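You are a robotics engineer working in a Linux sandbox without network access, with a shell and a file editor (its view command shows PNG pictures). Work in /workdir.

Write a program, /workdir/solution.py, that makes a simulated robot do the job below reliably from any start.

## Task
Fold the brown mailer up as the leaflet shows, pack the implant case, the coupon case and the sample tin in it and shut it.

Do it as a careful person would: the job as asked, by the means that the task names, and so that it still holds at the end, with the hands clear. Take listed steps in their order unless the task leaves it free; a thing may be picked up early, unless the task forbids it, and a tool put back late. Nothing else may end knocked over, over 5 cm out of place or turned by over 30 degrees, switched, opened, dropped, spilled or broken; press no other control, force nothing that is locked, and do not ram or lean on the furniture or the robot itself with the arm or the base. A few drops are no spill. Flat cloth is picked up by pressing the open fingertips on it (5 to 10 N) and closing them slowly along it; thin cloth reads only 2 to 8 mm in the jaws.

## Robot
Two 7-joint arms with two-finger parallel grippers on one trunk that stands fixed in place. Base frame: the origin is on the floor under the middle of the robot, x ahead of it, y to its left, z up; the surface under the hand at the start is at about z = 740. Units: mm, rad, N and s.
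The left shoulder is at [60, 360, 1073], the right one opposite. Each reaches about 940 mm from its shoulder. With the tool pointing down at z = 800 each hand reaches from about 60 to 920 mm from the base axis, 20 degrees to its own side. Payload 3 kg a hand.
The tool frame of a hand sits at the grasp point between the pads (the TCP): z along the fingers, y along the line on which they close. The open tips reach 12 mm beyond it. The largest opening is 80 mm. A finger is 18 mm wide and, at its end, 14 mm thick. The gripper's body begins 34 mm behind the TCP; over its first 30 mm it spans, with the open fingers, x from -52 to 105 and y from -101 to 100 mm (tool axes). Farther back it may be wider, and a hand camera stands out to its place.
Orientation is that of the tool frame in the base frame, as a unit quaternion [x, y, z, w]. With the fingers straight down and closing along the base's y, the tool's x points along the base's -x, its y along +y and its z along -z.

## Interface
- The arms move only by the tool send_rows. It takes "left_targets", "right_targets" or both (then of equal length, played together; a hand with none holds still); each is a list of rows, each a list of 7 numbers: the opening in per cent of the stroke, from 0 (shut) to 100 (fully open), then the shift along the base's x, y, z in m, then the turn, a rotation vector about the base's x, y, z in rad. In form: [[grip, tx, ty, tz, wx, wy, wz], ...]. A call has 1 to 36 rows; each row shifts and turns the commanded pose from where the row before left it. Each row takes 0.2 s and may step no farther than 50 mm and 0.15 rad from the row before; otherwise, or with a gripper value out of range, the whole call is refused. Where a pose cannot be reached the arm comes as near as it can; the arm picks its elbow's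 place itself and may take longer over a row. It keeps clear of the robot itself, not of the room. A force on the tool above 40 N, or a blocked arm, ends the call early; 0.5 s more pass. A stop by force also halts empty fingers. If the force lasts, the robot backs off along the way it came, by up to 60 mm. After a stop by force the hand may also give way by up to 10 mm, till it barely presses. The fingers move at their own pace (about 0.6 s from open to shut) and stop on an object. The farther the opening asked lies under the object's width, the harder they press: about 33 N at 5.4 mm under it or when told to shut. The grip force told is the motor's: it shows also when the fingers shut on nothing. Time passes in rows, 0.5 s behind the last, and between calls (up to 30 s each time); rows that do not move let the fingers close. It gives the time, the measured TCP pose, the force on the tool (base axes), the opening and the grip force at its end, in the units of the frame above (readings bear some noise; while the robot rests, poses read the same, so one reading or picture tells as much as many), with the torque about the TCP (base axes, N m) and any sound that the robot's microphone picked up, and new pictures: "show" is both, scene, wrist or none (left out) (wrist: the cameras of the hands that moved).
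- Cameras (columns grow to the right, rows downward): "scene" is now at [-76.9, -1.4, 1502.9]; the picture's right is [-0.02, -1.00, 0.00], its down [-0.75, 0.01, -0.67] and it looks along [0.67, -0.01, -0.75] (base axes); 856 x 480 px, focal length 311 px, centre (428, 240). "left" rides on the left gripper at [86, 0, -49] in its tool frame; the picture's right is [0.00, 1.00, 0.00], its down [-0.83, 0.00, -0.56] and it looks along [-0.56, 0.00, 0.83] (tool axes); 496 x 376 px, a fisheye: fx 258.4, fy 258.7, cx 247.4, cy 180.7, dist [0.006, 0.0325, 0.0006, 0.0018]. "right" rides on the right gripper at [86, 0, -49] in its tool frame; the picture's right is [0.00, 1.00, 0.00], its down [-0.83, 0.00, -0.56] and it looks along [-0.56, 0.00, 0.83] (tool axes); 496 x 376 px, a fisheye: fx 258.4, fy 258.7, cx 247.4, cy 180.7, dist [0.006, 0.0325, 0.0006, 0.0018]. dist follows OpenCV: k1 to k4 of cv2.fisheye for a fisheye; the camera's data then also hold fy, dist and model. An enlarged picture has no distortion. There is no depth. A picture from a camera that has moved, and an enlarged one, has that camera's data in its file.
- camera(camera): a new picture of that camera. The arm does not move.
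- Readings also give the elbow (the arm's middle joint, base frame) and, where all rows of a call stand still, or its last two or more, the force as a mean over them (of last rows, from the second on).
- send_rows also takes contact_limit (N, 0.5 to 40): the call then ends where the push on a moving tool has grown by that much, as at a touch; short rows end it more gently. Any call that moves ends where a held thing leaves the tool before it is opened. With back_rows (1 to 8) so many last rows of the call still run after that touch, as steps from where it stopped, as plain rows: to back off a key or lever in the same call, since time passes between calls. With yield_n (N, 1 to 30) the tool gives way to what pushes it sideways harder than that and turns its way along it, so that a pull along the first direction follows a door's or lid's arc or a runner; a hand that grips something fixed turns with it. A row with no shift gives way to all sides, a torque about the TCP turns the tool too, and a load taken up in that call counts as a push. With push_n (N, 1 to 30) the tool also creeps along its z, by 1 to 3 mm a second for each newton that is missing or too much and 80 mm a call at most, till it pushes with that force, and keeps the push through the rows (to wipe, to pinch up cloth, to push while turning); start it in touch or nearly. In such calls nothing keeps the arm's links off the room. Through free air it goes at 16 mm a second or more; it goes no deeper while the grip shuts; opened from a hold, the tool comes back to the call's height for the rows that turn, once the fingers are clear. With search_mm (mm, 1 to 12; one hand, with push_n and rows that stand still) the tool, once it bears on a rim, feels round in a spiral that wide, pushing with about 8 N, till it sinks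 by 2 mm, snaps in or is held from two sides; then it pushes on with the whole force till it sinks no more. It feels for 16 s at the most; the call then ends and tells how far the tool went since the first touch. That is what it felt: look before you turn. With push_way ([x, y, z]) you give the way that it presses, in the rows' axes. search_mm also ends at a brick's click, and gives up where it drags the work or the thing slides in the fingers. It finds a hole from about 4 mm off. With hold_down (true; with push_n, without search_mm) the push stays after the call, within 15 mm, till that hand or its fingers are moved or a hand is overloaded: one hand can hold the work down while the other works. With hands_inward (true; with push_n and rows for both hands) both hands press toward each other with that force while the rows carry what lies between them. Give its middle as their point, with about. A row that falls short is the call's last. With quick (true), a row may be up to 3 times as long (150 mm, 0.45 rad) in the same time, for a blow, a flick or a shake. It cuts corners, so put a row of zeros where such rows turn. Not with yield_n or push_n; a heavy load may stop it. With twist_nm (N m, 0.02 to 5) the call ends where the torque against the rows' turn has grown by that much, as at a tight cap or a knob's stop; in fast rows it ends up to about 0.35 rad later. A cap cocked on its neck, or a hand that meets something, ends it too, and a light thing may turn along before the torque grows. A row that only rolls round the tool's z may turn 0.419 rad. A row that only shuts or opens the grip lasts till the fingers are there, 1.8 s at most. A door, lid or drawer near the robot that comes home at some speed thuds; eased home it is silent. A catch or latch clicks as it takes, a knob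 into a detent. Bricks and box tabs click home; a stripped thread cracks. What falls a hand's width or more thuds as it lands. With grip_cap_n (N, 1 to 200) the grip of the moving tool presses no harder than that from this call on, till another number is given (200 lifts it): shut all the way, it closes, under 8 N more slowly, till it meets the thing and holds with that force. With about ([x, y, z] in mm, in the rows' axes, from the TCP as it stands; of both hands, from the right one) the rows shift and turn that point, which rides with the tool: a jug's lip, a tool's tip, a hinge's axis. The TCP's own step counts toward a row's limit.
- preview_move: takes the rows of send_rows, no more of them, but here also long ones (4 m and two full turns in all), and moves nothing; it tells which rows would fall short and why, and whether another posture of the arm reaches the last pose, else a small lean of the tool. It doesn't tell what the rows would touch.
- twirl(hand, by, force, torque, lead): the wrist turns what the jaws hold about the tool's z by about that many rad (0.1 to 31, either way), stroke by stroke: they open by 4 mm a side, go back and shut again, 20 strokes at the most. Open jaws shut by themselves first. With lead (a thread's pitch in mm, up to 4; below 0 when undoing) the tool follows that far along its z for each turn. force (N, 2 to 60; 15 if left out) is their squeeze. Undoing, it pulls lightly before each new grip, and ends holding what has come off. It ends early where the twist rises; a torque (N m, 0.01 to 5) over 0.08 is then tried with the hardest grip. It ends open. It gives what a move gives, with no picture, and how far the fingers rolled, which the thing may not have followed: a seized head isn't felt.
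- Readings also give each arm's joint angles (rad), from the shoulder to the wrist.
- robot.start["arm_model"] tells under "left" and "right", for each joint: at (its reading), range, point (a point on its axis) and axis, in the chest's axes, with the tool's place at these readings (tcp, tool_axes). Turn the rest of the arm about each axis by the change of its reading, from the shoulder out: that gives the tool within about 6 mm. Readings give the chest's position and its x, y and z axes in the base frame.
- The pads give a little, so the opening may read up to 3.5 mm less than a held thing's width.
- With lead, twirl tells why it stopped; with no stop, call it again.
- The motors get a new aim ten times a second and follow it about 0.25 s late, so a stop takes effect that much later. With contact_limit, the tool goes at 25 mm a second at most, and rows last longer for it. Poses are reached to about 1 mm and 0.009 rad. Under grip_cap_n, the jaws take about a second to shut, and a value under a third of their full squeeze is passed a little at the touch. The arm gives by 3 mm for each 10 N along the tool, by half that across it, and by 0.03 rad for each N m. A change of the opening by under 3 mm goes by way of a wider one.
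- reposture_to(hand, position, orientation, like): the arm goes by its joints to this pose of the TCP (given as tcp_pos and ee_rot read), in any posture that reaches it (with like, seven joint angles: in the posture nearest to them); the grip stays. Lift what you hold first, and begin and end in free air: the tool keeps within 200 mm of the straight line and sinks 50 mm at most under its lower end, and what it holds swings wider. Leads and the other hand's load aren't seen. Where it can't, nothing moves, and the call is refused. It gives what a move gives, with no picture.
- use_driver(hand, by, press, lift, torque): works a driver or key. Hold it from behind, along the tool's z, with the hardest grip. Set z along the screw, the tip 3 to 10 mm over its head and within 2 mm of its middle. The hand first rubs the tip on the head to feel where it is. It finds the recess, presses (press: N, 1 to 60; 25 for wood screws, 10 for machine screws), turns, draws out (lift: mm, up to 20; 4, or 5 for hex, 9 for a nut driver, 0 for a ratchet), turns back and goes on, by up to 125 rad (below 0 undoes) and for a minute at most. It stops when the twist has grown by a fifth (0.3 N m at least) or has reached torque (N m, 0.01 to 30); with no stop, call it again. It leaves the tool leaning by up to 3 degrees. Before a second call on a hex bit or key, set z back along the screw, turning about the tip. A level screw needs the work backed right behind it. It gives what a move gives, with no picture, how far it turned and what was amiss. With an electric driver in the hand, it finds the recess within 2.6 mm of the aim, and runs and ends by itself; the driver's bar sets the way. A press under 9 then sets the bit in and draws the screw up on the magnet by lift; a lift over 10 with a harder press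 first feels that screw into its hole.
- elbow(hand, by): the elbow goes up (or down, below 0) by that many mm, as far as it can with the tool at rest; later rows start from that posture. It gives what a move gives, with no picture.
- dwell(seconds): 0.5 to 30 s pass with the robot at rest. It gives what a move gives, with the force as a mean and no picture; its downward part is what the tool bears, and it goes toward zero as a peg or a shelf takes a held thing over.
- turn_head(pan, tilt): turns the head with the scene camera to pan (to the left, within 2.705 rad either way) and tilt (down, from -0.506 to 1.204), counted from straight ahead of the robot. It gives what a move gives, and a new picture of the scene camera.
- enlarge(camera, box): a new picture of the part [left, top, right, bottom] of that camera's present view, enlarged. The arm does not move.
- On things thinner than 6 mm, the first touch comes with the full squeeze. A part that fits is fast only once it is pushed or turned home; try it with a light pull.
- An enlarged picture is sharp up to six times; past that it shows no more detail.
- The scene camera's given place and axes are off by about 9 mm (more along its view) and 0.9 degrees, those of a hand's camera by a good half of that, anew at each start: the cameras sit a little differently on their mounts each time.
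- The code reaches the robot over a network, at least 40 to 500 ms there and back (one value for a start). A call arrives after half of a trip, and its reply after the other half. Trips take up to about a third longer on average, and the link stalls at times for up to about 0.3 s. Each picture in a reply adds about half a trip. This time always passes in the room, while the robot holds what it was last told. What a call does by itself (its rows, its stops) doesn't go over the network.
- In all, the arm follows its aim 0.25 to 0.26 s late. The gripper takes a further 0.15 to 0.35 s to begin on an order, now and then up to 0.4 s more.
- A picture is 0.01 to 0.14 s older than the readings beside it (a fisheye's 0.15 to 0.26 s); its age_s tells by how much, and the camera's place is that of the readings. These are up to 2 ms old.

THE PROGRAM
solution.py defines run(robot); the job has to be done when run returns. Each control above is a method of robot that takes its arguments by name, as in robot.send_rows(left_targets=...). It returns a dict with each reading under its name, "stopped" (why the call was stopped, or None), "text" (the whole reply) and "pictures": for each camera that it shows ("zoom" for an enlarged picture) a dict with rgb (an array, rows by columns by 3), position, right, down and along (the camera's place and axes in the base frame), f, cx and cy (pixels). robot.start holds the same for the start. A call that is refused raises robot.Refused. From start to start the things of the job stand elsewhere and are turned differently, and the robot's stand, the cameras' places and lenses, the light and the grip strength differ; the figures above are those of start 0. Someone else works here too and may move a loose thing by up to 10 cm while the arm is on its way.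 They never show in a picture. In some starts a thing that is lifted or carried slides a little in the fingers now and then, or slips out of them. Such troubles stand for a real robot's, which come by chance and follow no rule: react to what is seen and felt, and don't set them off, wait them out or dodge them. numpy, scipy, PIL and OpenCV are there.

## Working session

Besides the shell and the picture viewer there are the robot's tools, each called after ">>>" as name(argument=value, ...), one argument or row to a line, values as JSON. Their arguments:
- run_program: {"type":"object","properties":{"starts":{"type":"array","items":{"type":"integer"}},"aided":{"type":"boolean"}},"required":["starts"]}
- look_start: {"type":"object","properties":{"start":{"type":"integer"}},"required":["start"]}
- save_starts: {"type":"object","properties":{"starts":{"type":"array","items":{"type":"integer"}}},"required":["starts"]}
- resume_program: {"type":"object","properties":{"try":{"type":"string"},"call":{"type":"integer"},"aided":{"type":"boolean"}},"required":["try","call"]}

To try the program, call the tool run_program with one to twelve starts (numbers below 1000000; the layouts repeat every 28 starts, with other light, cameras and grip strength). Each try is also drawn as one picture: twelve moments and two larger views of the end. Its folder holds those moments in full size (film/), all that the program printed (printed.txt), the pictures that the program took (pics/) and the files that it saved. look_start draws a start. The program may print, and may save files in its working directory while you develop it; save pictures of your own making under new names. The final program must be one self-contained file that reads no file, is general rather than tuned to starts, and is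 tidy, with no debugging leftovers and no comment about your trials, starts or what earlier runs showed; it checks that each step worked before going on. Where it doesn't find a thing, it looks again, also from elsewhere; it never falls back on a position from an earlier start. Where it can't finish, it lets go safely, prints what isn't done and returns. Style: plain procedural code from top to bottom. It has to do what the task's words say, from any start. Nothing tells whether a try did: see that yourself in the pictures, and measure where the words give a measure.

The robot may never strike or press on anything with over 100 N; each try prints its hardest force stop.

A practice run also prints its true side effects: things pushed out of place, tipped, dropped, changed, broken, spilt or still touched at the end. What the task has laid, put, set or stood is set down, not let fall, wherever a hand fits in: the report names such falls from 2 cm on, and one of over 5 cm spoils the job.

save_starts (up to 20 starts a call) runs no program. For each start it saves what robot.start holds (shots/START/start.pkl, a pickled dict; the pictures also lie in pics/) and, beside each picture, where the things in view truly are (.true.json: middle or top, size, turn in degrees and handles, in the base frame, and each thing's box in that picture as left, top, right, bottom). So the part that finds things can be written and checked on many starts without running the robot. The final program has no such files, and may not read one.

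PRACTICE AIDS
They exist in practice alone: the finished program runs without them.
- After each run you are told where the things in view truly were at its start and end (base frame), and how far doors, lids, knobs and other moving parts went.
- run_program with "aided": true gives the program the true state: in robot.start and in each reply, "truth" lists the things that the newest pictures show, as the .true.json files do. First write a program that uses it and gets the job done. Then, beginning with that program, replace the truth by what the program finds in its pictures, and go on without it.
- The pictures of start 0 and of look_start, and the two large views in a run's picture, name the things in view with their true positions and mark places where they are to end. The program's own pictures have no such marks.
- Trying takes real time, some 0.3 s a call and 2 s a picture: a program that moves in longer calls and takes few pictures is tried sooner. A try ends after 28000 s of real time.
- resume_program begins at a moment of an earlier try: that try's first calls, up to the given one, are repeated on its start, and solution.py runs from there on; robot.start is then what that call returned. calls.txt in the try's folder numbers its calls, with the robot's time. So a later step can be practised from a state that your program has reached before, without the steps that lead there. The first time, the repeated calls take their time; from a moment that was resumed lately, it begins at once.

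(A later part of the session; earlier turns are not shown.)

```bash
cd /workdir && ls runs/122_start24/pics | tail -14 && python3 - <<'E'
from PIL import Image, ImageDraw
import glob
starts=[24,25,26,27,70,71,76,77,78,140,141,144]
W,H=330,250
sheet=Image.new('RGB',(W*6,H*4))
for i,s in enumerate(starts):
    fs=sorted(glob.glob(f'runs/122_start{s}/pics/*.png'))
    hands=[f for f in fs if f.endswith(('left.png','right.png'))]
    zooms=[f for f in fs if 'zoom' in f]
    a=Image.open(hands[-2]).resize((W,H)); z=Image.open(zooms[-1]); w,h=z.size
    b=z.crop((w//2-int(h*W/H/2),0,w//2+int(h*W/H/2),h)).resize((W,H))
    x,y=(i%3)*2*W,(i//3)*H
    sheet.paste(a,(x,y)); sheet.paste(b,(x+W,y)); ImageDraw.Draw(sheet).text((x+4,y+4),str(s),fill=(255,0,0))
sheet.save('pics/final12.png')
E
```

```text
448_right.json
448_right.png
450_right.json
450_right.png
462_right.json
462_right.png
465_zoom.json
465_zoom.png
489_zoom.json
489_zoom.png
510_zoom.json
510_zoom.png
512_left.json
512_left.png
```

View /workdir/pics/final12.png

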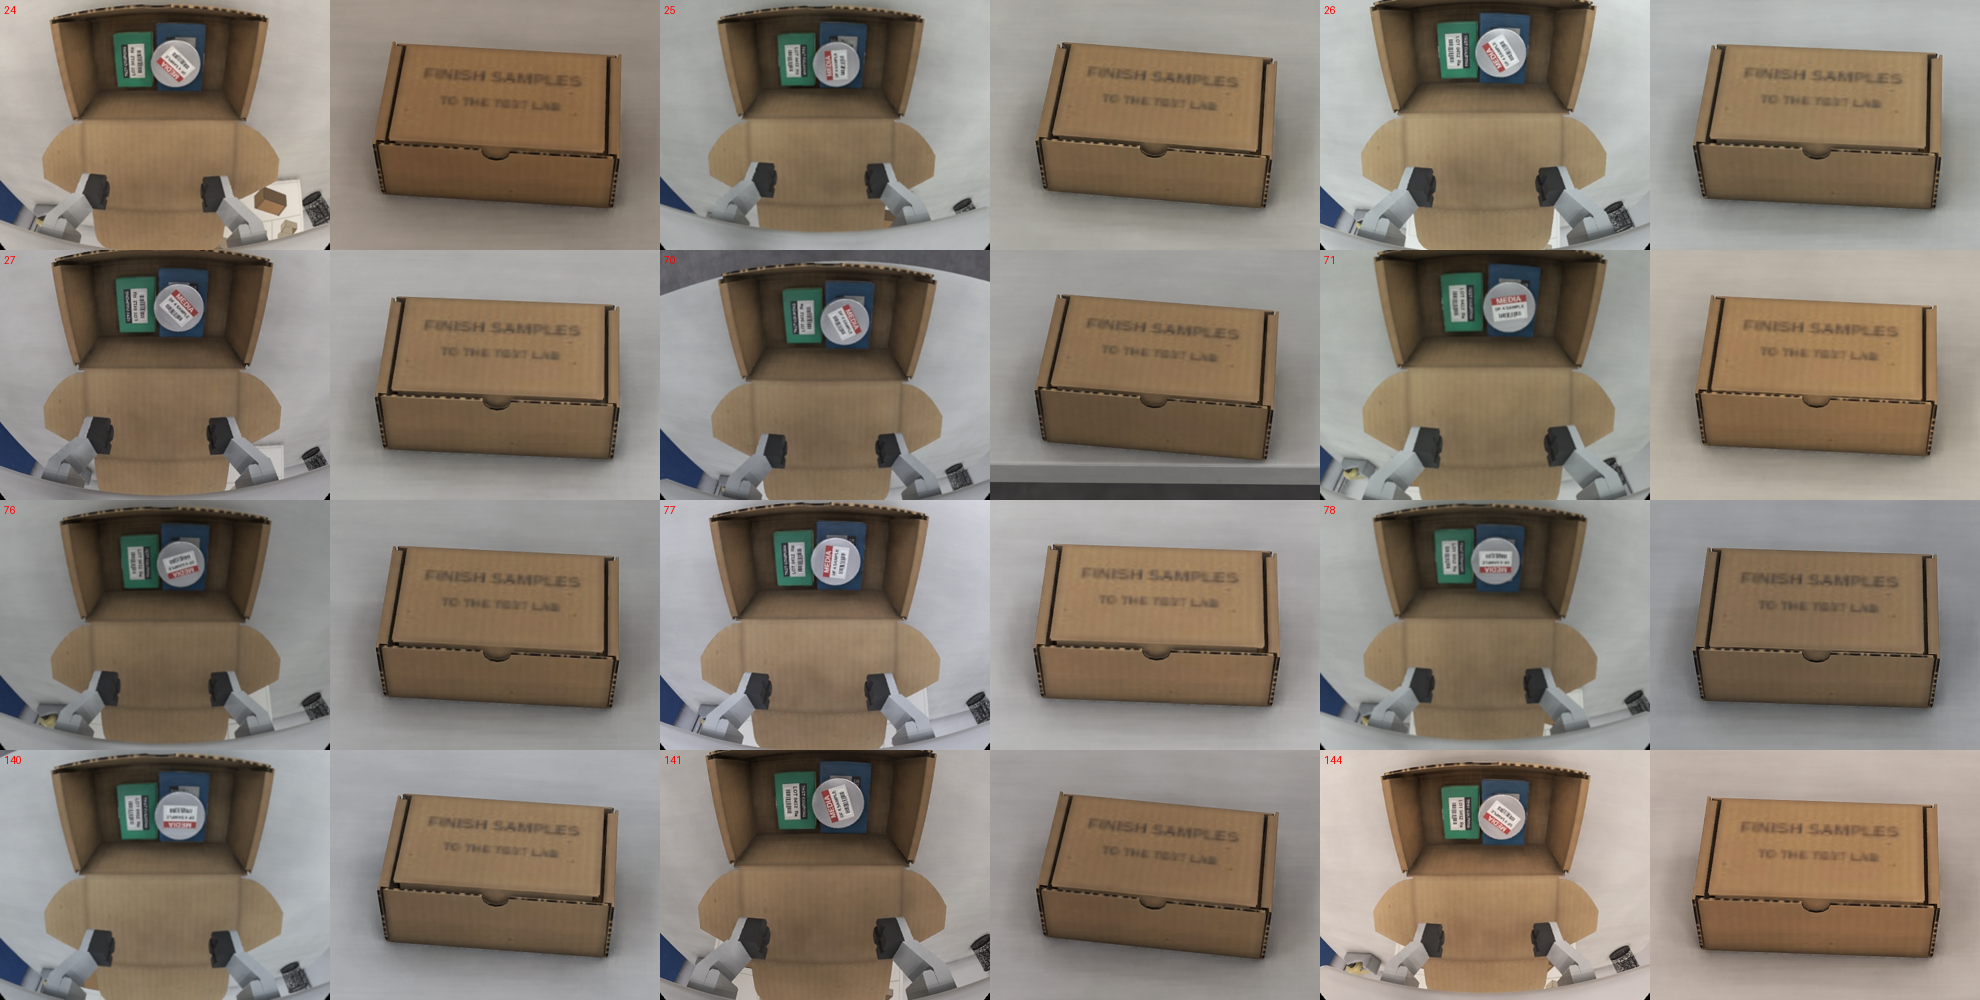

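>>> run_program(
  starts=[170,171,173,174,175,176,177,178,179,180,181,184],
)

```text
start 170: the program ran to its end; ended at 912 s after 433 calls; force stops 0; side effects: none; picture: runs/123_start170/film.png
truly, at the start (base frame, mm): brown mailer middle [434.0, -125.0, 741.0], turned -68.0 degrees; implant case middle [415.0, 258.0, 749.0], turned 120.0 degrees; brown mailer inside top [437.0, -124.0, 743.0], turned -68.0 degrees; coupon case middle [505.0, -458.0, 748.0], turned -38.0 degrees; sample tin middle [626.0, -309.0, 749.0], turned 70.0 degrees; brown mailer right inner wall middle [508.0, -314.0, 741.0], turned to -0.0 degrees (shut 90.0, open 0.0); brown mailer right wall top middle [494.0, -279.0, 741.0], turned to -0.0 degrees (shut 90.0, open 0.0); brown mailer left lid wing middle [552.0, 37.0, 741.0], turned to 0.0 degrees (shut 90.0, open 0.0); brown mailer right outer wall middle [481.0, -244.0, 741.0], turned to -0.0 degrees (shut 90.0, open 0.0); brown mailer tuck flap middle [667.0, -33.0, 741.0], turned to -0.0 degrees (shut 90.0, open 0.0); brown mailer lid middle [592.0, -62.0, 741.0], turned to -0.0 degrees (shut 90.0, open 0.0); brown mailer right front ear middle [396.0, -261.0, 741.0], turned to -0.0 degrees (shut 90.0, open 0.0); brown mailer left back ear middle [471.0, 11.0, 741.0], turned to 0.0 degrees (shut 90.0, open 0.0); brown mailer back wall middle [514.0, -93.0, 741.0], turned to -0.0 degrees (shut 90.0, open 0.0); brown mailer right back ear middle [554.0, -199.0, 741.0], turned to 0.0 degrees (shut 90.0, open 0.0); brown mailer right lid wing middle [631.0, -163.0, 741.0], turned to 0.0 degrees (shut 90.0, open 0.0)
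truly, at the end (base frame, mm): brown mailer middle [476.0, 11.0, 741.0], turned -90.0 degrees; coupon case middle [479.0, -18.0, 751.0], turned 1.0 degrees; brown mailer left wall top middle [476.0, 101.0, 810.0], turned to 93.1 degrees (shut 90.0, open 0.0); brown mailer left outer wall middle [476.0, 104.0, 776.0], turned to 89.6 degrees (shut 90.0, open 0.0); brown mailer right wall top middle [477.0, -80.0, 810.0], turned to 94.7 degrees (shut 90.0, open 0.0); brown mailer left front ear middle [447.0, 101.0, 775.0], turned to 89.5 degrees (shut 90.0, open 0.0); brown mailer left lid wing middle [477.0, 93.0, 787.0], turned to 89.1 degrees (shut 90.0, open 0.0); brown mailer left inner wall middle [476.0, 97.0, 777.0], turned to 86.3 degrees (shut 90.0, open 0.0); brown mailer right outer wall middle [477.0, -83.0, 776.0], turned to 89.6 degrees (shut 90.0, open 0.0); brown mailer right front ear middle [448.0, -80.0, 775.0], turned to 89.5 degrees (shut 90.0, open 0.0); brown mailer right inner wall middle [477.0, -76.0, 776.0], turned to 84.7 degrees (shut 90.0, open 0.0); brown mailer right lid wing middle [478.0, -66.0, 788.0], turned to 103.2 degrees (shut 90.0, open 0.0); brown mailer lid middle [478.0, 11.0, 812.0], turned to 87.7 degrees (shut 90.0, open 0.0); brown mailer tuck flap middle [428.0, 10.0, 783.0], turned to 91.9 degrees (shut 90.0, open 0.0); brown mailer front wall middle [425.0, 10.0, 776.0], turned to 90.0 degrees (shut 90.0, open 0.0)
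truly, parts that move: brown mailer right inner wall turns from 90 (shut) to 0 (open) degrees: -0 at the start, -0 to 110.1 on the way, 84.7 at the end; brown mailer right wall top turns from 90 (shut) to 0 (open) degrees: -0 at the start, -0.5 to 98.6 on the way, 94.7 at the end; brown mailer left lid wing turns from 90 (shut) to 0 (open) degrees: 0 at the start, -1.2 to 104.7 on the way, 89.1 at the end; brown mailer right outer wall turns from 90 (shut) to 0 (open) degrees: -0 at the start, -0.9 to 90.3 on the way, 89.6 at the end; brown mailer tuck flap turns from 90 (shut) to 0 (open) degrees: -0 at the start, -0 to 114.3 on the way, 91.9 at the end; brown mailer lid turns from 90 (shut) to 0 (open) degrees: -0 at the start, -101.4 to 87.7 on the way, 87.7 at the end; brown mailer right front ear turns from 90 (shut) to 0 (open) degrees: -0 at the start, -29 to 172 on the way, 89.5 at the end; brown mailer left back ear turns from 90 (shut) to 0 (open) degrees: 0 at the start, -2.6 to 140.2 on the way, 89.5 at the end
The mailer is folded, packed and shut.

start 171: the program ran to its end; ended at 921 s after 443 calls; force stops 2, the hardest at 40 N; side effects: none; picture: runs/123_start171/film.png
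truly, at the start (base frame, mm): brown mailer middle [482.0, 165.0, 741.0], turned -117.0 degrees; implant case middle [550.0, 508.0, 749.0], turned 137.0 degrees; brown mailer inside top [486.0, 163.0, 743.0], turned -117.0 degrees; coupon case middle [488.0, -122.0, 748.0], turned 92.0 degrees; sample tin middle [522.0, -339.0, 749.0], turned 122.0 degrees; brown mailer left front ear middle [458.0, 304.0, 741.0], turned to -0.0 degrees (shut 90.0, open 0.0); brown mailer left wall top middle [557.0, 313.0, 741.0], turned to -0.0 degrees (shut 90.0, open 0.0); brown mailer left outer wall middle [540.0, 279.0, 741.0], turned to -0.0 degrees (shut 90.0, open 0.0); brown mailer left inner wall middle [574.0, 346.0, 741.0], turned to -0.0 degrees (shut 90.0, open 0.0); brown mailer front wall middle [406.0, 204.0, 741.0], turned to 0.0 degrees (shut 90.0, open 0.0); brown mailer left back ear middle [609.0, 227.0, 741.0], turned to 0.0 degrees (shut 90.0, open 0.0); brown mailer right lid wing middle [585.0, -8.0, 741.0], turned to 0.0 degrees (shut 90.0, open 0.0); brown mailer right back ear middle [507.0, 26.0, 741.0], turned to 0.0 degrees (shut 90.0, open 0.0); brown mailer right inner wall middle [390.0, -16.0, 741.0], turned to -0.0 degrees (shut 90.0, open 0.0); brown mailer right wall top middle [407.0, 17.0, 741.0], turned to -0.0 degrees (shut 90.0, open 0.0); brown mailer back wall middle [559.0, 126.0, 741.0], turned to -0.0 degrees (shut 90.0, open 0.0)
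truly, at the end (base frame, mm): brown mailer middle [499.0, 5.0, 741.0], turned -93.0 degrees; brown mailer left wall top middle [503.0, 95.0, 810.0], turned to 92.7 degrees (shut 90.0, open 0.0); brown mailer right wall top middle [495.0, -85.0, 810.0], turned to 94.3 degrees (shut 90.0, open 0.0); brown mailer left front ear middle [475.0, 96.0, 774.0], turned to 89.5 degrees (shut 90.0, open 0.0); brown mailer left outer wall middle [503.0, 98.0, 776.0], turned to 89.6 degrees (shut 90.0, open 0.0); brown mailer left lid wing middle [509.0, 87.0, 785.0], turned to 89.1 degrees (shut 90.0, open 0.0); brown mailer left inner wall middle [503.0, 91.0, 777.0], turned to 86.7 degrees (shut 90.0, open 0.0); brown mailer right outer wall middle [495.0, -88.0, 776.0], turned to 89.6 degrees (shut 90.0, open 0.0); brown mailer right front ear middle [467.0, -84.0, 774.0], turned to 89.5 degrees (shut 90.0, open 0.0); brown mailer right inner wall middle [495.0, -81.0, 776.0], turned to 85.1 degrees (shut 90.0, open 0.0); brown mailer right lid wing middle [501.0, -71.0, 786.0], turned to 103.2 degrees (shut 90.0, open 0.0); brown mailer lid middle [504.0, 5.0, 811.0], turned to 92.8 degrees (shut 90.0, open 0.0)
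truly, parts that move: brown mailer left front ear turns from 90 (shut) to 0 (open) degrees: -0 at the start, -26 to 172 on the way, 89.5 at the end; brown mailer left wall top turns from 90 (shut) to 0 (open) degrees: -0 at the start, -0.5 to 98.4 on the way, 92.7 at the end; brown mailer left outer wall turns from 90 (shut) to 0 (open) degrees: -0 at the start, -2 to 90.3 on the way, 89.6 at the end; brown mailer left inner wall turns from 90 (shut) to 0 (open) degrees: -0 at the start, -0 to 110.9 on the way, 86.7 at the end; brown mailer front wall turns from 90 (shut) to 0 (open) degrees: 0 at the start, -4 to 148.3 on the way, 91.1 at the end; brown mailer left back ear turns from 90 (shut) to 0 (open) degrees: 0 at the start, -4.2 to 139.7 on the way, 89.4 at the end; brown mailer right lid wing turns from 90 (shut) to 0 (open) degrees: 0 at the start, 0 to 172 on the way, 103.2 at the end; brown mailer right back ear turns from 90 (shut) to 0 (open) degrees: 0 at the start, -5 to 141.7 on the way, 89.4 at the end
The mailer is folded, packed and shut.

start 173: the program ran to its end; ended at 1017 s after 454 calls; force stops 0; side effects: none; picture: runs/123_start173/film.png
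truly, at the start (base frame, mm): brown mailer middle [518.0, 5.0, 741.0], turned -32.0 degrees; implant case middle [438.0, 275.0, 749.0], turned -57.0 degrees; brown mailer inside top [520.0, 8.0, 743.0], turned -32.0 degrees; coupon case middle [392.0, -221.0, 748.0], turned -169.0 degrees; sample tin middle [552.0, -245.0, 749.0], turned -133.0 degrees; brown mailer right front ear middle [568.0, -127.0, 741.0], turned to -0.0 degrees (shut 90.0, open 0.0); brown mailer lid middle [609.0, 149.0, 741.0], turned to -0.0 degrees (shut 90.0, open 0.0); brown mailer tuck flap middle [652.0, 217.0, 741.0], turned to -0.0 degrees (shut 90.0, open 0.0); brown mailer left lid wing middle [518.0, 206.0, 741.0], turned to 0.0 degrees (shut 90.0, open 0.0); brown mailer back wall middle [564.0, 78.0, 741.0], turned to -0.0 degrees (shut 90.0, open 0.0); brown mailer right lid wing middle [699.0, 91.0, 741.0], turned to 0.0 degrees (shut 90.0, open 0.0); brown mailer right wall top middle [658.0, -84.0, 741.0], turned to -0.0 degrees (shut 90.0, open 0.0); brown mailer right inner wall middle [690.0, -103.0, 741.0], turned to -0.0 degrees (shut 90.0, open 0.0); brown mailer right outer wall middle [626.0, -63.0, 741.0], turned to -0.0 degrees (shut 90.0, open 0.0); brown mailer left back ear middle [468.0, 136.0, 741.0], turned to 0.0 degrees (shut 90.0, open 0.0); brown mailer front wall middle [472.0, -68.0, 741.0], turned to 0.0 degrees (shut 90.0, open 0.0)
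truly, at the end (base frame, mm): brown mailer middle [493.0, 9.0, 741.0], turned -97.0 degrees; brown mailer left wall top middle [505.0, 98.0, 810.0], turned to 93.7 degrees (shut 90.0, open 0.0); brown mailer right wall top middle [482.0, -81.0, 810.0], turned to 94.3 degrees (shut 90.0, open 0.0); brown mailer left front ear middle [476.0, 102.0, 775.0], turned to 89.5 degrees (shut 90.0, open 0.0); brown mailer left outer wall middle [505.0, 102.0, 776.0], turned to 89.6 degrees (shut 90.0, open 0.0); brown mailer left lid wing middle [505.0, 91.0, 786.0], turned to 89.1 degrees (shut 90.0, open 0.0); brown mailer left inner wall middle [504.0, 95.0, 776.0], turned to 85.7 degrees (shut 90.0, open 0.0); brown mailer right outer wall middle [481.0, -84.0, 776.0], turned to 89.6 degrees (shut 90.0, open 0.0); brown mailer right front ear middle [453.0, -77.0, 775.0], turned to 89.5 degrees (shut 90.0, open 0.0); brown mailer right inner wall middle [482.0, -77.0, 776.0], turned to 85.1 degrees (shut 90.0, open 0.0); brown mailer right lid wing middle [484.0, -67.0, 787.0], turned to 103.2 degrees (shut 90.0, open 0.0); brown mailer lid middle [494.0, 9.0, 811.0], turned to 88.0 degrees (shut 90.0, open 0.0); brown mailer tuck flap middle [445.0, 15.0, 781.0], turned to 91.6 degrees (shut 90.0, open 0.0); brown mailer front wall middle [442.0, 16.0, 776.0], turned to 89.5 degrees (shut 90.0, open 0.0)
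truly, parts that move: brown mailer right front ear turns from 90 (shut) to 0 (open) degrees: -0 at the start, -30.6 to 172 on the way, 89.5 at the end; brown mailer lid turns from 90 (shut) to 0 (open) degrees: -0 at the start, -102.9 to 88 on the way, 88 at the end; brown mailer tuck flap turns from 90 (shut) to 0 (open) degrees: -0 at the start, -0 to 112.2 on the way, 91.6 at the end; brown mailer left lid wing turns from 90 (shut) to 0 (open) degrees: 0 at the start, -1.6 to 102 on the way, 89.1 at the end; brown mailer back wall turns from 90 (shut) to 0 (open) degrees: -0 at the start, -1.9 to 138.5 on the way, 90.9 at the end; brown mailer right lid wing turns from 90 (shut) to 0 (open) degrees: 0 at the start, -0.6 to 172 on the way, 103.2 at the end; brown mailer right wall top turns from 90 (shut) to 0 (open) degrees: -0 at the start, -0.5 to 99.3 on the way, 94.3 at the end; brown mailer right inner wall turns from 90 (shut) to 0 (open) degrees: -0 at the start, -0 to 110.1 on the way, 85.1 at the end
The mailer is folded, packed and shut.

start 174: the program ran to its end; ended at 1173 s after 492 calls; force stops 0; side effects: none; picture: runs/123_start174/film.png
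truly, at the start (base frame, mm): brown mailer middle [517.0, 119.0, 741.0], turned -36.0 degrees; implant case middle [422.0, 420.0, 749.0], turned 44.0 degrees; brown mailer inside top [520.0, 122.0, 743.0], turned -36.0 degrees; coupon case middle [374.0, -243.0, 748.0], turned -114.0 degrees; sample tin middle [455.0, -145.0, 749.0], turned 100.0 degrees; brown mailer left lid wing middle [532.0, 319.0, 741.0], turned to 0.0 degrees (shut 90.0, open 0.0); brown mailer tuck flap middle [666.0, 321.0, 741.0], turned to -0.0 degrees (shut 90.0, open 0.0); brown mailer lid middle [618.0, 256.0, 741.0], turned to -0.0 degrees (shut 90.0, open 0.0); brown mailer left back ear middle [477.0, 254.0, 741.0], turned to 0.0 degrees (shut 90.0, open 0.0); brown mailer right front ear middle [558.0, -16.0, 741.0], turned to -0.0 degrees (shut 90.0, open 0.0); brown mailer back wall middle [568.0, 188.0, 741.0], turned to -0.0 degrees (shut 90.0, open 0.0); brown mailer right wall top middle [651.0, 20.0, 741.0], turned to -0.0 degrees (shut 90.0, open 0.0); brown mailer right inner wall middle [680.0, -1.0, 741.0], turned to -0.0 degrees (shut 90.0, open 0.0); brown mailer right outer wall middle [620.0, 43.0, 741.0], turned to -0.0 degrees (shut 90.0, open 0.0); brown mailer right lid wing middle [704.0, 192.0, 741.0], turned to 0.0 degrees (shut 90.0, open 0.0); brown mailer front wall middle [466.0, 50.0, 741.0], turned to 0.0 degrees (shut 90.0, open 0.0)
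truly, at the end (base frame, mm): brown mailer middle [493.0, 2.0, 741.0], turned -92.0 degrees; brown mailer left wall top middle [496.0, 93.0, 810.0], turned to 94.2 degrees (shut 90.0, open 0.0); brown mailer right wall top middle [489.0, -88.0, 810.0], turned to 94.7 degrees (shut 90.0, open 0.0); brown mailer left front ear middle [467.0, 94.0, 775.0], turned to 89.5 degrees (shut 90.0, open 0.0); brown mailer left outer wall middle [496.0, 96.0, 776.0], turned to 89.6 degrees (shut 90.0, open 0.0); brown mailer right outer wall middle [489.0, -91.0, 776.0], turned to 89.6 degrees (shut 90.0, open 0.0); brown mailer left lid wing middle [497.0, 85.0, 786.0], turned to 89.1 degrees (shut 90.0, open 0.0); brown mailer right front ear middle [461.0, -87.0, 775.0], turned to 89.5 degrees (shut 90.0, open 0.0); brown mailer left inner wall middle [496.0, 89.0, 776.0], turned to 85.2 degrees (shut 90.0, open 0.0); brown mailer right inner wall middle [490.0, -84.0, 776.0], turned to 84.7 degrees (shut 90.0, open 0.0); brown mailer right lid wing middle [491.0, -74.0, 787.0], turned to 103.2 degrees (shut 90.0, open 0.0); brown mailer lid middle [494.0, 2.0, 811.0], turned to 88.6 degrees (shut 90.0, open 0.0)
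truly, parts that move: brown mailer left lid wing turns from 90 (shut) to 0 (open) degrees: 0 at the start, -1.4 to 109 on the way, 89.1 at the end; brown mailer tuck flap turns from 90 (shut) to 0 (open) degrees: -0 at the start, -0 to 110.2 on the way, 91 at the end; brown mailer lid turns from 90 (shut) to 0 (open) degrees: -0 at the start, -103 to 88.6 on the way, 88.6 at the end; brown mailer left back ear turns from 90 (shut) to 0 (open) degrees: 0 at the start, -4.1 to 142.4 on the way, 89.5 at the end; brown mailer right front ear turns from 90 (shut) to 0 (open) degrees: -0 at the start, -39.3 to 172 on the way, 89.5 at the end; brown mailer back wall turns from 90 (shut) to 0 (open) degrees: -0 at the start, -1.5 to 139.2 on the way, 90.2 at the end; brown mailer right wall top turns from 90 (shut) to 0 (open) degrees: -0 at the start, -0.5 to 99.1 on the way, 94.7 at the end; brown mailer right inner wall turns from 90 (shut) to 0 (open) degrees: -0 at the start, -0 to 109.6 on the way, 84.7 at the end
The mailer is folded, packed and shut.

start 175: the program ran to its end; ended at 912 s after 459 calls; force stops 0; side effects: none; picture: runs/123_start175/film.png
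truly, at the start (base frame, mm): brown mailer middle [525.0, -39.0, 741.0], turned -118.0 degrees; implant case middle [474.0, 211.0, 749.0], turned -47.0 degrees; brown mailer inside top [528.0, -41.0, 743.0], turned -118.0 degrees; coupon case middle [445.0, -315.0, 748.0], turned -5.0 degrees; sample tin middle [536.0, -346.0, 749.0], turned 5.0 degrees; brown mailer left inner wall middle [621.0, 140.0, 741.0], turned to -0.0 degrees (shut 90.0, open 0.0); brown mailer left wall top middle [603.0, 107.0, 741.0], turned to -0.0 degrees (shut 90.0, open 0.0); brown mailer left outer wall middle [585.0, 74.0, 741.0], turned to -0.0 degrees (shut 90.0, open 0.0); brown mailer left front ear middle [504.0, 101.0, 741.0], turned to -0.0 degrees (shut 90.0, open 0.0); brown mailer left back ear middle [653.0, 21.0, 741.0], turned to 0.0 degrees (shut 90.0, open 0.0); brown mailer left lid wing middle [725.0, -24.0, 741.0], turned to 0.0 degrees (shut 90.0, open 0.0); brown mailer front wall middle [449.0, 2.0, 741.0], turned to 0.0 degrees (shut 90.0, open 0.0); brown mailer right inner wall middle [429.0, -217.0, 741.0], turned to -0.0 degrees (shut 90.0, open 0.0); brown mailer back wall middle [601.0, -79.0, 741.0], turned to -0.0 degrees (shut 90.0, open 0.0); brown mailer right lid wing middle [624.0, -214.0, 741.0], turned to 0.0 degrees (shut 90.0, open 0.0); brown mailer right wall top middle [446.0, -185.0, 741.0], turned to -0.0 degrees (shut 90.0, open 0.0)
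truly, at the end (base frame, mm): brown mailer middle [499.0, 7.0, 741.0], turned -93.0 degrees; brown mailer left wall top middle [503.0, 97.0, 810.0], turned to 92.3 degrees (shut 90.0, open 0.0); brown mailer right wall top middle [495.0, -83.0, 810.0], turned to 94.2 degrees (shut 90.0, open 0.0); brown mailer left front ear middle [475.0, 98.0, 774.0], turned to 89.5 degrees (shut 90.0, open 0.0); brown mailer left outer wall middle [503.0, 100.0, 776.0], turned to 89.6 degrees (shut 90.0, open 0.0); brown mailer left lid wing middle [507.0, 89.0, 787.0], turned to 89.1 degrees (shut 90.0, open 0.0); brown mailer left inner wall middle [503.0, 93.0, 777.0], turned to 87.1 degrees (shut 90.0, open 0.0); brown mailer right outer wall middle [495.0, -87.0, 776.0], turned to 89.6 degrees (shut 90.0, open 0.0); brown mailer right front ear middle [466.0, -82.0, 774.0], turned to 89.5 degrees (shut 90.0, open 0.0); brown mailer right inner wall middle [495.0, -80.0, 776.0], turned to 85.2 degrees (shut 90.0, open 0.0); brown mailer right lid wing middle [500.0, -70.0, 787.0], turned to 103.2 degrees (shut 90.0, open 0.0); brown mailer lid middle [504.0, 6.0, 812.0], turned to 90.9 degrees (shut 90.0, open 0.0); brown mailer tuck flap middle [452.0, 9.0, 783.0], turned to 88.5 degrees (shut 90.0, open 0.0)
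truly, parts that move: brown mailer left inner wall turns from 90 (shut) to 0 (open) degrees: -0 at the start, -0 to 109.7 on the way, 87.1 at the end; brown mailer left wall top turns from 90 (shut) to 0 (open) degrees: -0 at the start, -0.5 to 98.4 on the way, 92.3 at the end; brown mailer left outer wall turns from 90 (shut) to 0 (open) degrees: -0 at the start, -1.2 to 90.4 on the way, 89.6 at the end; brown mailer left front ear turns from 90 (shut) to 0 (open) degrees: -0 at the start, -27.9 to 172 on the way, 89.5 at the end; brown mailer left back ear turns from 90 (shut) to 0 (open) degrees: 0 at the start, -1.4 to 139.8 on the way, 89.4 at the end; brown mailer left lid wing turns from 90 (shut) to 0 (open) degrees: 0 at the start, -1.7 to 103.2 on the way, 89.1 at the end; brown mailer front wall turns from 90 (shut) to 0 (open) degrees: 0 at the start, -4.7 to 149.3 on the way, 90.2 at the end; brown mailer right inner wall turns from 90 (shut) to 0 (open) degrees: -0 at the start, -0 to 109.8 on the way, 85.2 at the end
The mailer is folded, packed and shut.

start 176: the program ran to its end; ended at 887 s after 431 calls; force stops 0; side effects: none; picture: runs/123_start176/film.png
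truly, at the start (base frame, mm): brown mailer middle [459.0, -10.0, 741.0], turned -156.0 degrees; implant case middle [421.0, 263.0, 749.0], turned 39.0 degrees; brown mailer inside top [461.0, -14.0, 743.0], turned -156.0 degrees; coupon case middle [446.0, -279.0, 748.0], turned -149.0 degrees; sample tin middle [590.0, -348.0, 749.0], turned -152.0 degrees; brown mailer left front ear middle [528.0, 113.0, 741.0], turned to -0.0 degrees (shut 90.0, open 0.0); brown mailer front wall middle [425.0, 68.0, 741.0], turned to 0.0 degrees (shut 90.0, open 0.0); brown mailer left outer wall middle [576.0, 42.0, 741.0], turned to -0.0 degrees (shut 90.0, open 0.0); brown mailer left wall top middle [611.0, 57.0, 741.0], turned to -0.0 degrees (shut 90.0, open 0.0); brown mailer left inner wall middle [645.0, 72.0, 741.0], turned to -0.0 degrees (shut 90.0, open 0.0); brown mailer left back ear middle [597.0, -42.0, 741.0], turned to 0.0 degrees (shut 90.0, open 0.0); brown mailer right front ear middle [322.0, 21.0, 741.0], turned to -0.0 degrees (shut 90.0, open 0.0); brown mailer tuck flap middle [561.0, -240.0, 741.0], turned to -0.0 degrees (shut 90.0, open 0.0); brown mailer back wall middle [494.0, -89.0, 741.0], turned to -0.0 degrees (shut 90.0, open 0.0); brown mailer right outer wall middle [342.0, -62.0, 741.0], turned to -0.0 degrees (shut 90.0, open 0.0); brown mailer right lid wing middle [430.0, -209.0, 741.0], turned to 0.0 degrees (shut 90.0, open 0.0)
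truly, at the end (base frame, mm): brown mailer middle [490.0, 3.0, 741.0], turned -95.0 degrees; brown mailer left wall top middle [499.0, 93.0, 810.0], turned to 93.2 degrees (shut 90.0, open 0.0); brown mailer right wall top middle [482.0, -87.0, 810.0], turned to 94.3 degrees (shut 90.0, open 0.0); brown mailer left front ear middle [471.0, 95.0, 774.0], turned to 89.5 degrees (shut 90.0, open 0.0); brown mailer left outer wall middle [499.0, 96.0, 776.0], turned to 89.6 degrees (shut 90.0, open 0.0); brown mailer right outer wall middle [482.0, -90.0, 776.0], turned to 89.6 degrees (shut 90.0, open 0.0); brown mailer left lid wing middle [502.0, 84.0, 786.0], turned to 89.1 degrees (shut 90.0, open 0.0); brown mailer right front ear middle [454.0, -84.0, 774.0], turned to 89.5 degrees (shut 90.0, open 0.0); brown mailer left inner wall middle [499.0, 89.0, 777.0], turned to 86.2 degrees (shut 90.0, open 0.0); brown mailer right inner wall middle [482.0, -83.0, 776.0], turned to 85.1 degrees (shut 90.0, open 0.0); brown mailer right lid wing middle [488.0, -74.0, 786.0], turned to 103.2 degrees (shut 90.0, open 0.0); brown mailer lid middle [494.0, 2.0, 811.0], turned to 91.4 degrees (shut 90.0, open 0.0)
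truly, parts that move: brown mailer left front ear turns from 90 (shut) to 0 (open) degrees: -0 at the start, -30.3 to 172 on the way, 89.5 at the end; brown mailer front wall turns from 90 (shut) to 0 (open) degrees: 0 at the start, -4.6 to 149.8 on the way, 91 at the end; brown mailer left outer wall turns from 90 (shut) to 0 (open) degrees: -0 at the start, -1.9 to 90.3 on the way, 89.6 at the end; brown mailer left wall top turns from 90 (shut) to 0 (open) degrees: -0 at the start, -0.5 to 98.6 on the way, 93.2 at the end; brown mailer left inner wall turns from 90 (shut) to 0 (open) degrees: -0 at the start, -0 to 111.4 on the way, 86.2 at the end; brown mailer left back ear turns from 90 (shut) to 0 (open) degrees: 0 at the start, -3 to 141.7 on the way, 89.4 at the end; brown mailer right front ear turns from 90 (shut) to 0 (open) degrees: -0 at the start, -30.3 to 172 on the way, 89.5 at the end; brown mailer tuck flap turns from 90 (shut) to 0 (open) degrees: -0 at the start, -0 to 113.5 on the way, 88.1 at the end
The mailer is folded, packed and shut.

start 177: the program ran to its end; ended at 1066 s after 429 calls; force stops 0; side effects: none; picture: runs/123_start177/film.png
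truly, at the start (base frame, mm): brown mailer middle [425.0, 162.0, 741.0], turned -115.0 degrees; implant case middle [338.0, 436.0, 749.0], turned 158.0 degrees; brown mailer inside top [429.0, 160.0, 743.0], turned -115.0 degrees; coupon case middle [438.0, -238.0, 748.0], turned 98.0 degrees; sample tin middle [481.0, -112.0, 749.0], turned -26.0 degrees; brown mailer left outer wall middle [479.0, 278.0, 741.0], turned to -0.0 degrees (shut 90.0, open 0.0); brown mailer left wall top middle [495.0, 312.0, 741.0], turned to -0.0 degrees (shut 90.0, open 0.0); brown mailer right lid wing middle [533.0, -7.0, 741.0], turned to 0.0 degrees (shut 90.0, open 0.0); brown mailer left inner wall middle [511.0, 346.0, 741.0], turned to -0.0 degrees (shut 90.0, open 0.0); brown mailer right back ear middle [454.0, 24.0, 741.0], turned to 0.0 degrees (shut 90.0, open 0.0); brown mailer left back ear middle [549.0, 228.0, 741.0], turned to 0.0 degrees (shut 90.0, open 0.0); brown mailer left front ear middle [396.0, 300.0, 741.0], turned to -0.0 degrees (shut 90.0, open 0.0); brown mailer right wall top middle [355.0, 12.0, 741.0], turned to -0.0 degrees (shut 90.0, open 0.0); brown mailer right inner wall middle [339.0, -22.0, 741.0], turned to -0.0 degrees (shut 90.0, open 0.0); brown mailer right outer wall middle [371.0, 46.0, 741.0], turned to -0.0 degrees (shut 90.0, open 0.0); brown mailer back wall middle [503.0, 126.0, 741.0], turned to -0.0 degrees (shut 90.0, open 0.0)
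truly, at the end (base frame, mm): brown mailer middle [463.0, -1.0, 741.0], turned -95.0 degrees; brown mailer right wall top middle [456.0, -91.0, 810.0], turned to 94.7 degrees (shut 90.0, open 0.0); brown mailer left wall top middle [471.0, 89.0, 810.0], turned to 93.4 degrees (shut 90.0, open 0.0); brown mailer right outer wall middle [456.0, -94.0, 776.0], turned to 89.6 degrees (shut 90.0, open 0.0); brown mailer left outer wall middle [471.0, 92.0, 776.0], turned to 89.6 degrees (shut 90.0, open 0.0); brown mailer left front ear middle [443.0, 91.0, 774.0], turned to 89.5 degrees (shut 90.0, open 0.0); brown mailer right front ear middle [428.0, -89.0, 774.0], turned to 89.5 degrees (shut 90.0, open 0.0); brown mailer right inner wall middle [457.0, -87.0, 776.0], turned to 84.7 degrees (shut 90.0, open 0.0); brown mailer left lid wing middle [474.0, 81.0, 786.0], turned to 89.1 degrees (shut 90.0, open 0.0); brown mailer right lid wing middle [461.0, -77.0, 786.0], turned to 103.2 degrees (shut 90.0, open 0.0); brown mailer left inner wall middle [470.0, 85.0, 776.0], turned to 86.0 degrees (shut 90.0, open 0.0); brown mailer lid middle [467.0, -1.0, 811.0], turned to 90.9 degrees (shut 90.0, open 0.0)
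truly, parts that move: brown mailer left outer wall turns from 90 (shut) to 0 (open) degrees: -0 at the start, -1.1 to 90.4 on the way, 89.6 at the end; brown mailer left wall top turns from 90 (shut) to 0 (open) degrees: -0 at the start, -0.5 to 98.8 on the way, 93.4 at the end; brown mailer right lid wing turns from 90 (shut) to 0 (open) degrees: 0 at the start, 0 to 172 on the way, 103.2 at the end; brown mailer left inner wall turns from 90 (shut) to 0 (open) degrees: -0 at the start, -0 to 109.5 on the way, 86 at the end; brown mailer right back ear turns from 90 (shut) to 0 (open) degrees: 0 at the start, -3.5 to 141.5 on the way, 89.4 at the end; brown mailer left back ear turns from 90 (shut) to 0 (open) degrees: 0 at the start, -2.6 to 141.9 on the way, 89.4 at the end; brown mailer left front ear turns from 90 (shut) to 0 (open) degrees: -0 at the start, -34 to 172 on the way, 89.5 at the end; brown mailer right wall top turns from 90 (shut) to 0 (open) degrees: -0 at the start, -0.5 to 99.3 on the way, 94.7 at the end
The mailer is folded, packed and shut.

start 178: the program ran to its end; ended at 909 s after 456 calls; force stops 0; side effects: none; picture: runs/123_start178/film.png
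truly, at the start (base frame, mm): brown mailer middle [368.0, -82.0, 741.0], turned -82.0 degrees; implant case middle [515.0, 245.0, 749.0], turned 65.0 degrees; brown mailer inside top [372.0, -82.0, 743.0], turned -82.0 degrees; coupon case middle [310.0, -315.0, 748.0], turned 10.0 degrees; sample tin middle [475.0, -467.0, 749.0], turned -140.0 degrees; brown mailer right inner wall middle [395.0, -283.0, 741.0], turned to -0.0 degrees (shut 90.0, open 0.0); brown mailer right wall top middle [390.0, -247.0, 741.0], turned to -0.0 degrees (shut 90.0, open 0.0); brown mailer right outer wall middle [385.0, -209.0, 741.0], turned to -0.0 degrees (shut 90.0, open 0.0); brown mailer left back ear middle [437.0, 41.0, 741.0], turned to 0.0 degrees (shut 90.0, open 0.0); brown mailer right back ear middle [467.0, -183.0, 741.0], turned to 0.0 degrees (shut 90.0, open 0.0); brown mailer left outer wall middle [352.0, 45.0, 741.0], turned to -0.0 degrees (shut 90.0, open 0.0); brown mailer left wall top middle [347.0, 82.0, 741.0], turned to -0.0 degrees (shut 90.0, open 0.0); brown mailer right front ear middle [299.0, -205.0, 741.0], turned to -0.0 degrees (shut 90.0, open 0.0); brown mailer left inner wall middle [342.0, 119.0, 741.0], turned to -0.0 degrees (shut 90.0, open 0.0); brown mailer back wall middle [454.0, -71.0, 741.0], turned to -0.0 degrees (shut 90.0, open 0.0); brown mailer left lid wing middle [523.0, 47.0, 741.0], turned to 0.0 degrees (shut 90.0, open 0.0)
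truly, at the end (base frame, mm): brown mailer middle [469.0, 4.0, 741.0], turned -95.0 degrees; brown mailer left wall top middle [477.0, 93.0, 810.0], turned to 93.4 degrees (shut 90.0, open 0.0); brown mailer right wall top middle [462.0, -86.0, 810.0], turned to 94.5 degrees (shut 90.0, open 0.0); brown mailer left front ear middle [449.0, 96.0, 774.0], turned to 89.5 degrees (shut 90.0, open 0.0); brown mailer left outer wall middle [477.0, 97.0, 776.0], turned to 89.6 degrees (shut 90.0, open 0.0); brown mailer left lid wing middle [479.0, 85.0, 786.0], turned to 89.1 degrees (shut 90.0, open 0.0); brown mailer right outer wall middle [462.0, -90.0, 776.0], turned to 89.6 degrees (shut 90.0, open 0.0); brown mailer left inner wall middle [477.0, 90.0, 776.0], turned to 86.0 degrees (shut 90.0, open 0.0); brown mailer right front ear middle [434.0, -84.0, 774.0], turned to 89.5 degrees (shut 90.0, open 0.0); brown mailer right inner wall middle [462.0, -83.0, 776.0], turned to 84.9 degrees (shut 90.0, open 0.0); brown mailer right lid wing middle [465.0, -73.0, 787.0], turned to 103.2 degrees (shut 90.0, open 0.0); brown mailer lid middle [471.0, 3.0, 811.0], turned to 89.5 degrees (shut 90.0, open 0.0); leaflet middle [791.0, -201.0, 873.0], turned -102.0 degrees; brown mailer tuck flap middle [422.0, 8.0, 781.0], turned to 90.2 degrees (shut 90.0, open 0.0)
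truly, parts that move: brown mailer right inner wall turns from 90 (shut) to 0 (open) degrees: -0 at the start, -0 to 110.6 on the way, 84.9 at the end; brown mailer right wall top turns from 90 (shut) to 0 (open) degrees: -0 at the start, -0.5 to 99.3 on the way, 94.5 at the end; brown mailer right outer wall turns from 90 (shut) to 0 (open) degrees: -0 at the start, -2.2 to 90.3 on the way, 89.6 at the end; brown mailer left back ear turns from 90 (shut) to 0 (open) degrees: 0 at the start, -4.5 to 143.1 on the way, 89.4 at the end; brown mailer right back ear turns from 90 (shut) to 0 (open) degrees: 0 at the start, -5.3 to 140.8 on the way, 89.5 at the end; brown mailer left outer wall turns from 90 (shut) to 0 (open) degrees: -0 at the start, -0.9 to 90.4 on the way, 89.6 at the end; brown mailer left wall top turns from 90 (shut) to 0 (open) degrees: -0 at the start, -0.5 to 98.9 on the way, 93.4 at the end; brown mailer right front ear turns from 90 (shut) to 0 (open) degrees: -0 at the start, -29.4 to 172 on the way, 89.5 at the end
The mailer is folded, packed and shut.

start 179: the program ran to its end; ended at 905 s after 434 calls; force stops 0; side effects: none; picture: runs/123_start179/film.png
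truly, at the start (base frame, mm): brown mailer middle [456.0, 42.0, 741.0], turned -64.0 degrees; implant case middle [470.0, 528.0, 749.0], turned -105.0 degrees; brown mailer inside top [460.0, 44.0, 743.0], turned -64.0 degrees; coupon case middle [683.0, -86.0, 748.0], turned -38.0 degrees; sample tin middle [450.0, -285.0, 749.0], turned -56.0 degrees; brown mailer left lid wing middle [561.0, 214.0, 741.0], turned to 0.0 degrees (shut 90.0, open 0.0); brown mailer left back ear middle [482.0, 181.0, 741.0], turned to 0.0 degrees (shut 90.0, open 0.0); brown mailer right inner wall middle [546.0, -140.0, 741.0], turned to -0.0 degrees (shut 90.0, open 0.0); brown mailer right wall top middle [530.0, -107.0, 741.0], turned to -0.0 degrees (shut 90.0, open 0.0); brown mailer tuck flap middle [682.0, 153.0, 741.0], turned to -0.0 degrees (shut 90.0, open 0.0); brown mailer lid middle [609.0, 118.0, 741.0], turned to -0.0 degrees (shut 90.0, open 0.0); brown mailer right outer wall middle [513.0, -73.0, 741.0], turned to -0.0 degrees (shut 90.0, open 0.0); brown mailer left inner wall middle [367.0, 224.0, 741.0], turned to -0.0 degrees (shut 90.0, open 0.0); brown mailer left wall top middle [383.0, 191.0, 741.0], turned to -0.0 degrees (shut 90.0, open 0.0); brown mailer right back ear middle [582.0, -22.0, 741.0], turned to 0.0 degrees (shut 90.0, open 0.0); brown mailer left outer wall middle [400.0, 157.0, 741.0], turned to -0.0 degrees (shut 90.0, open 0.0)
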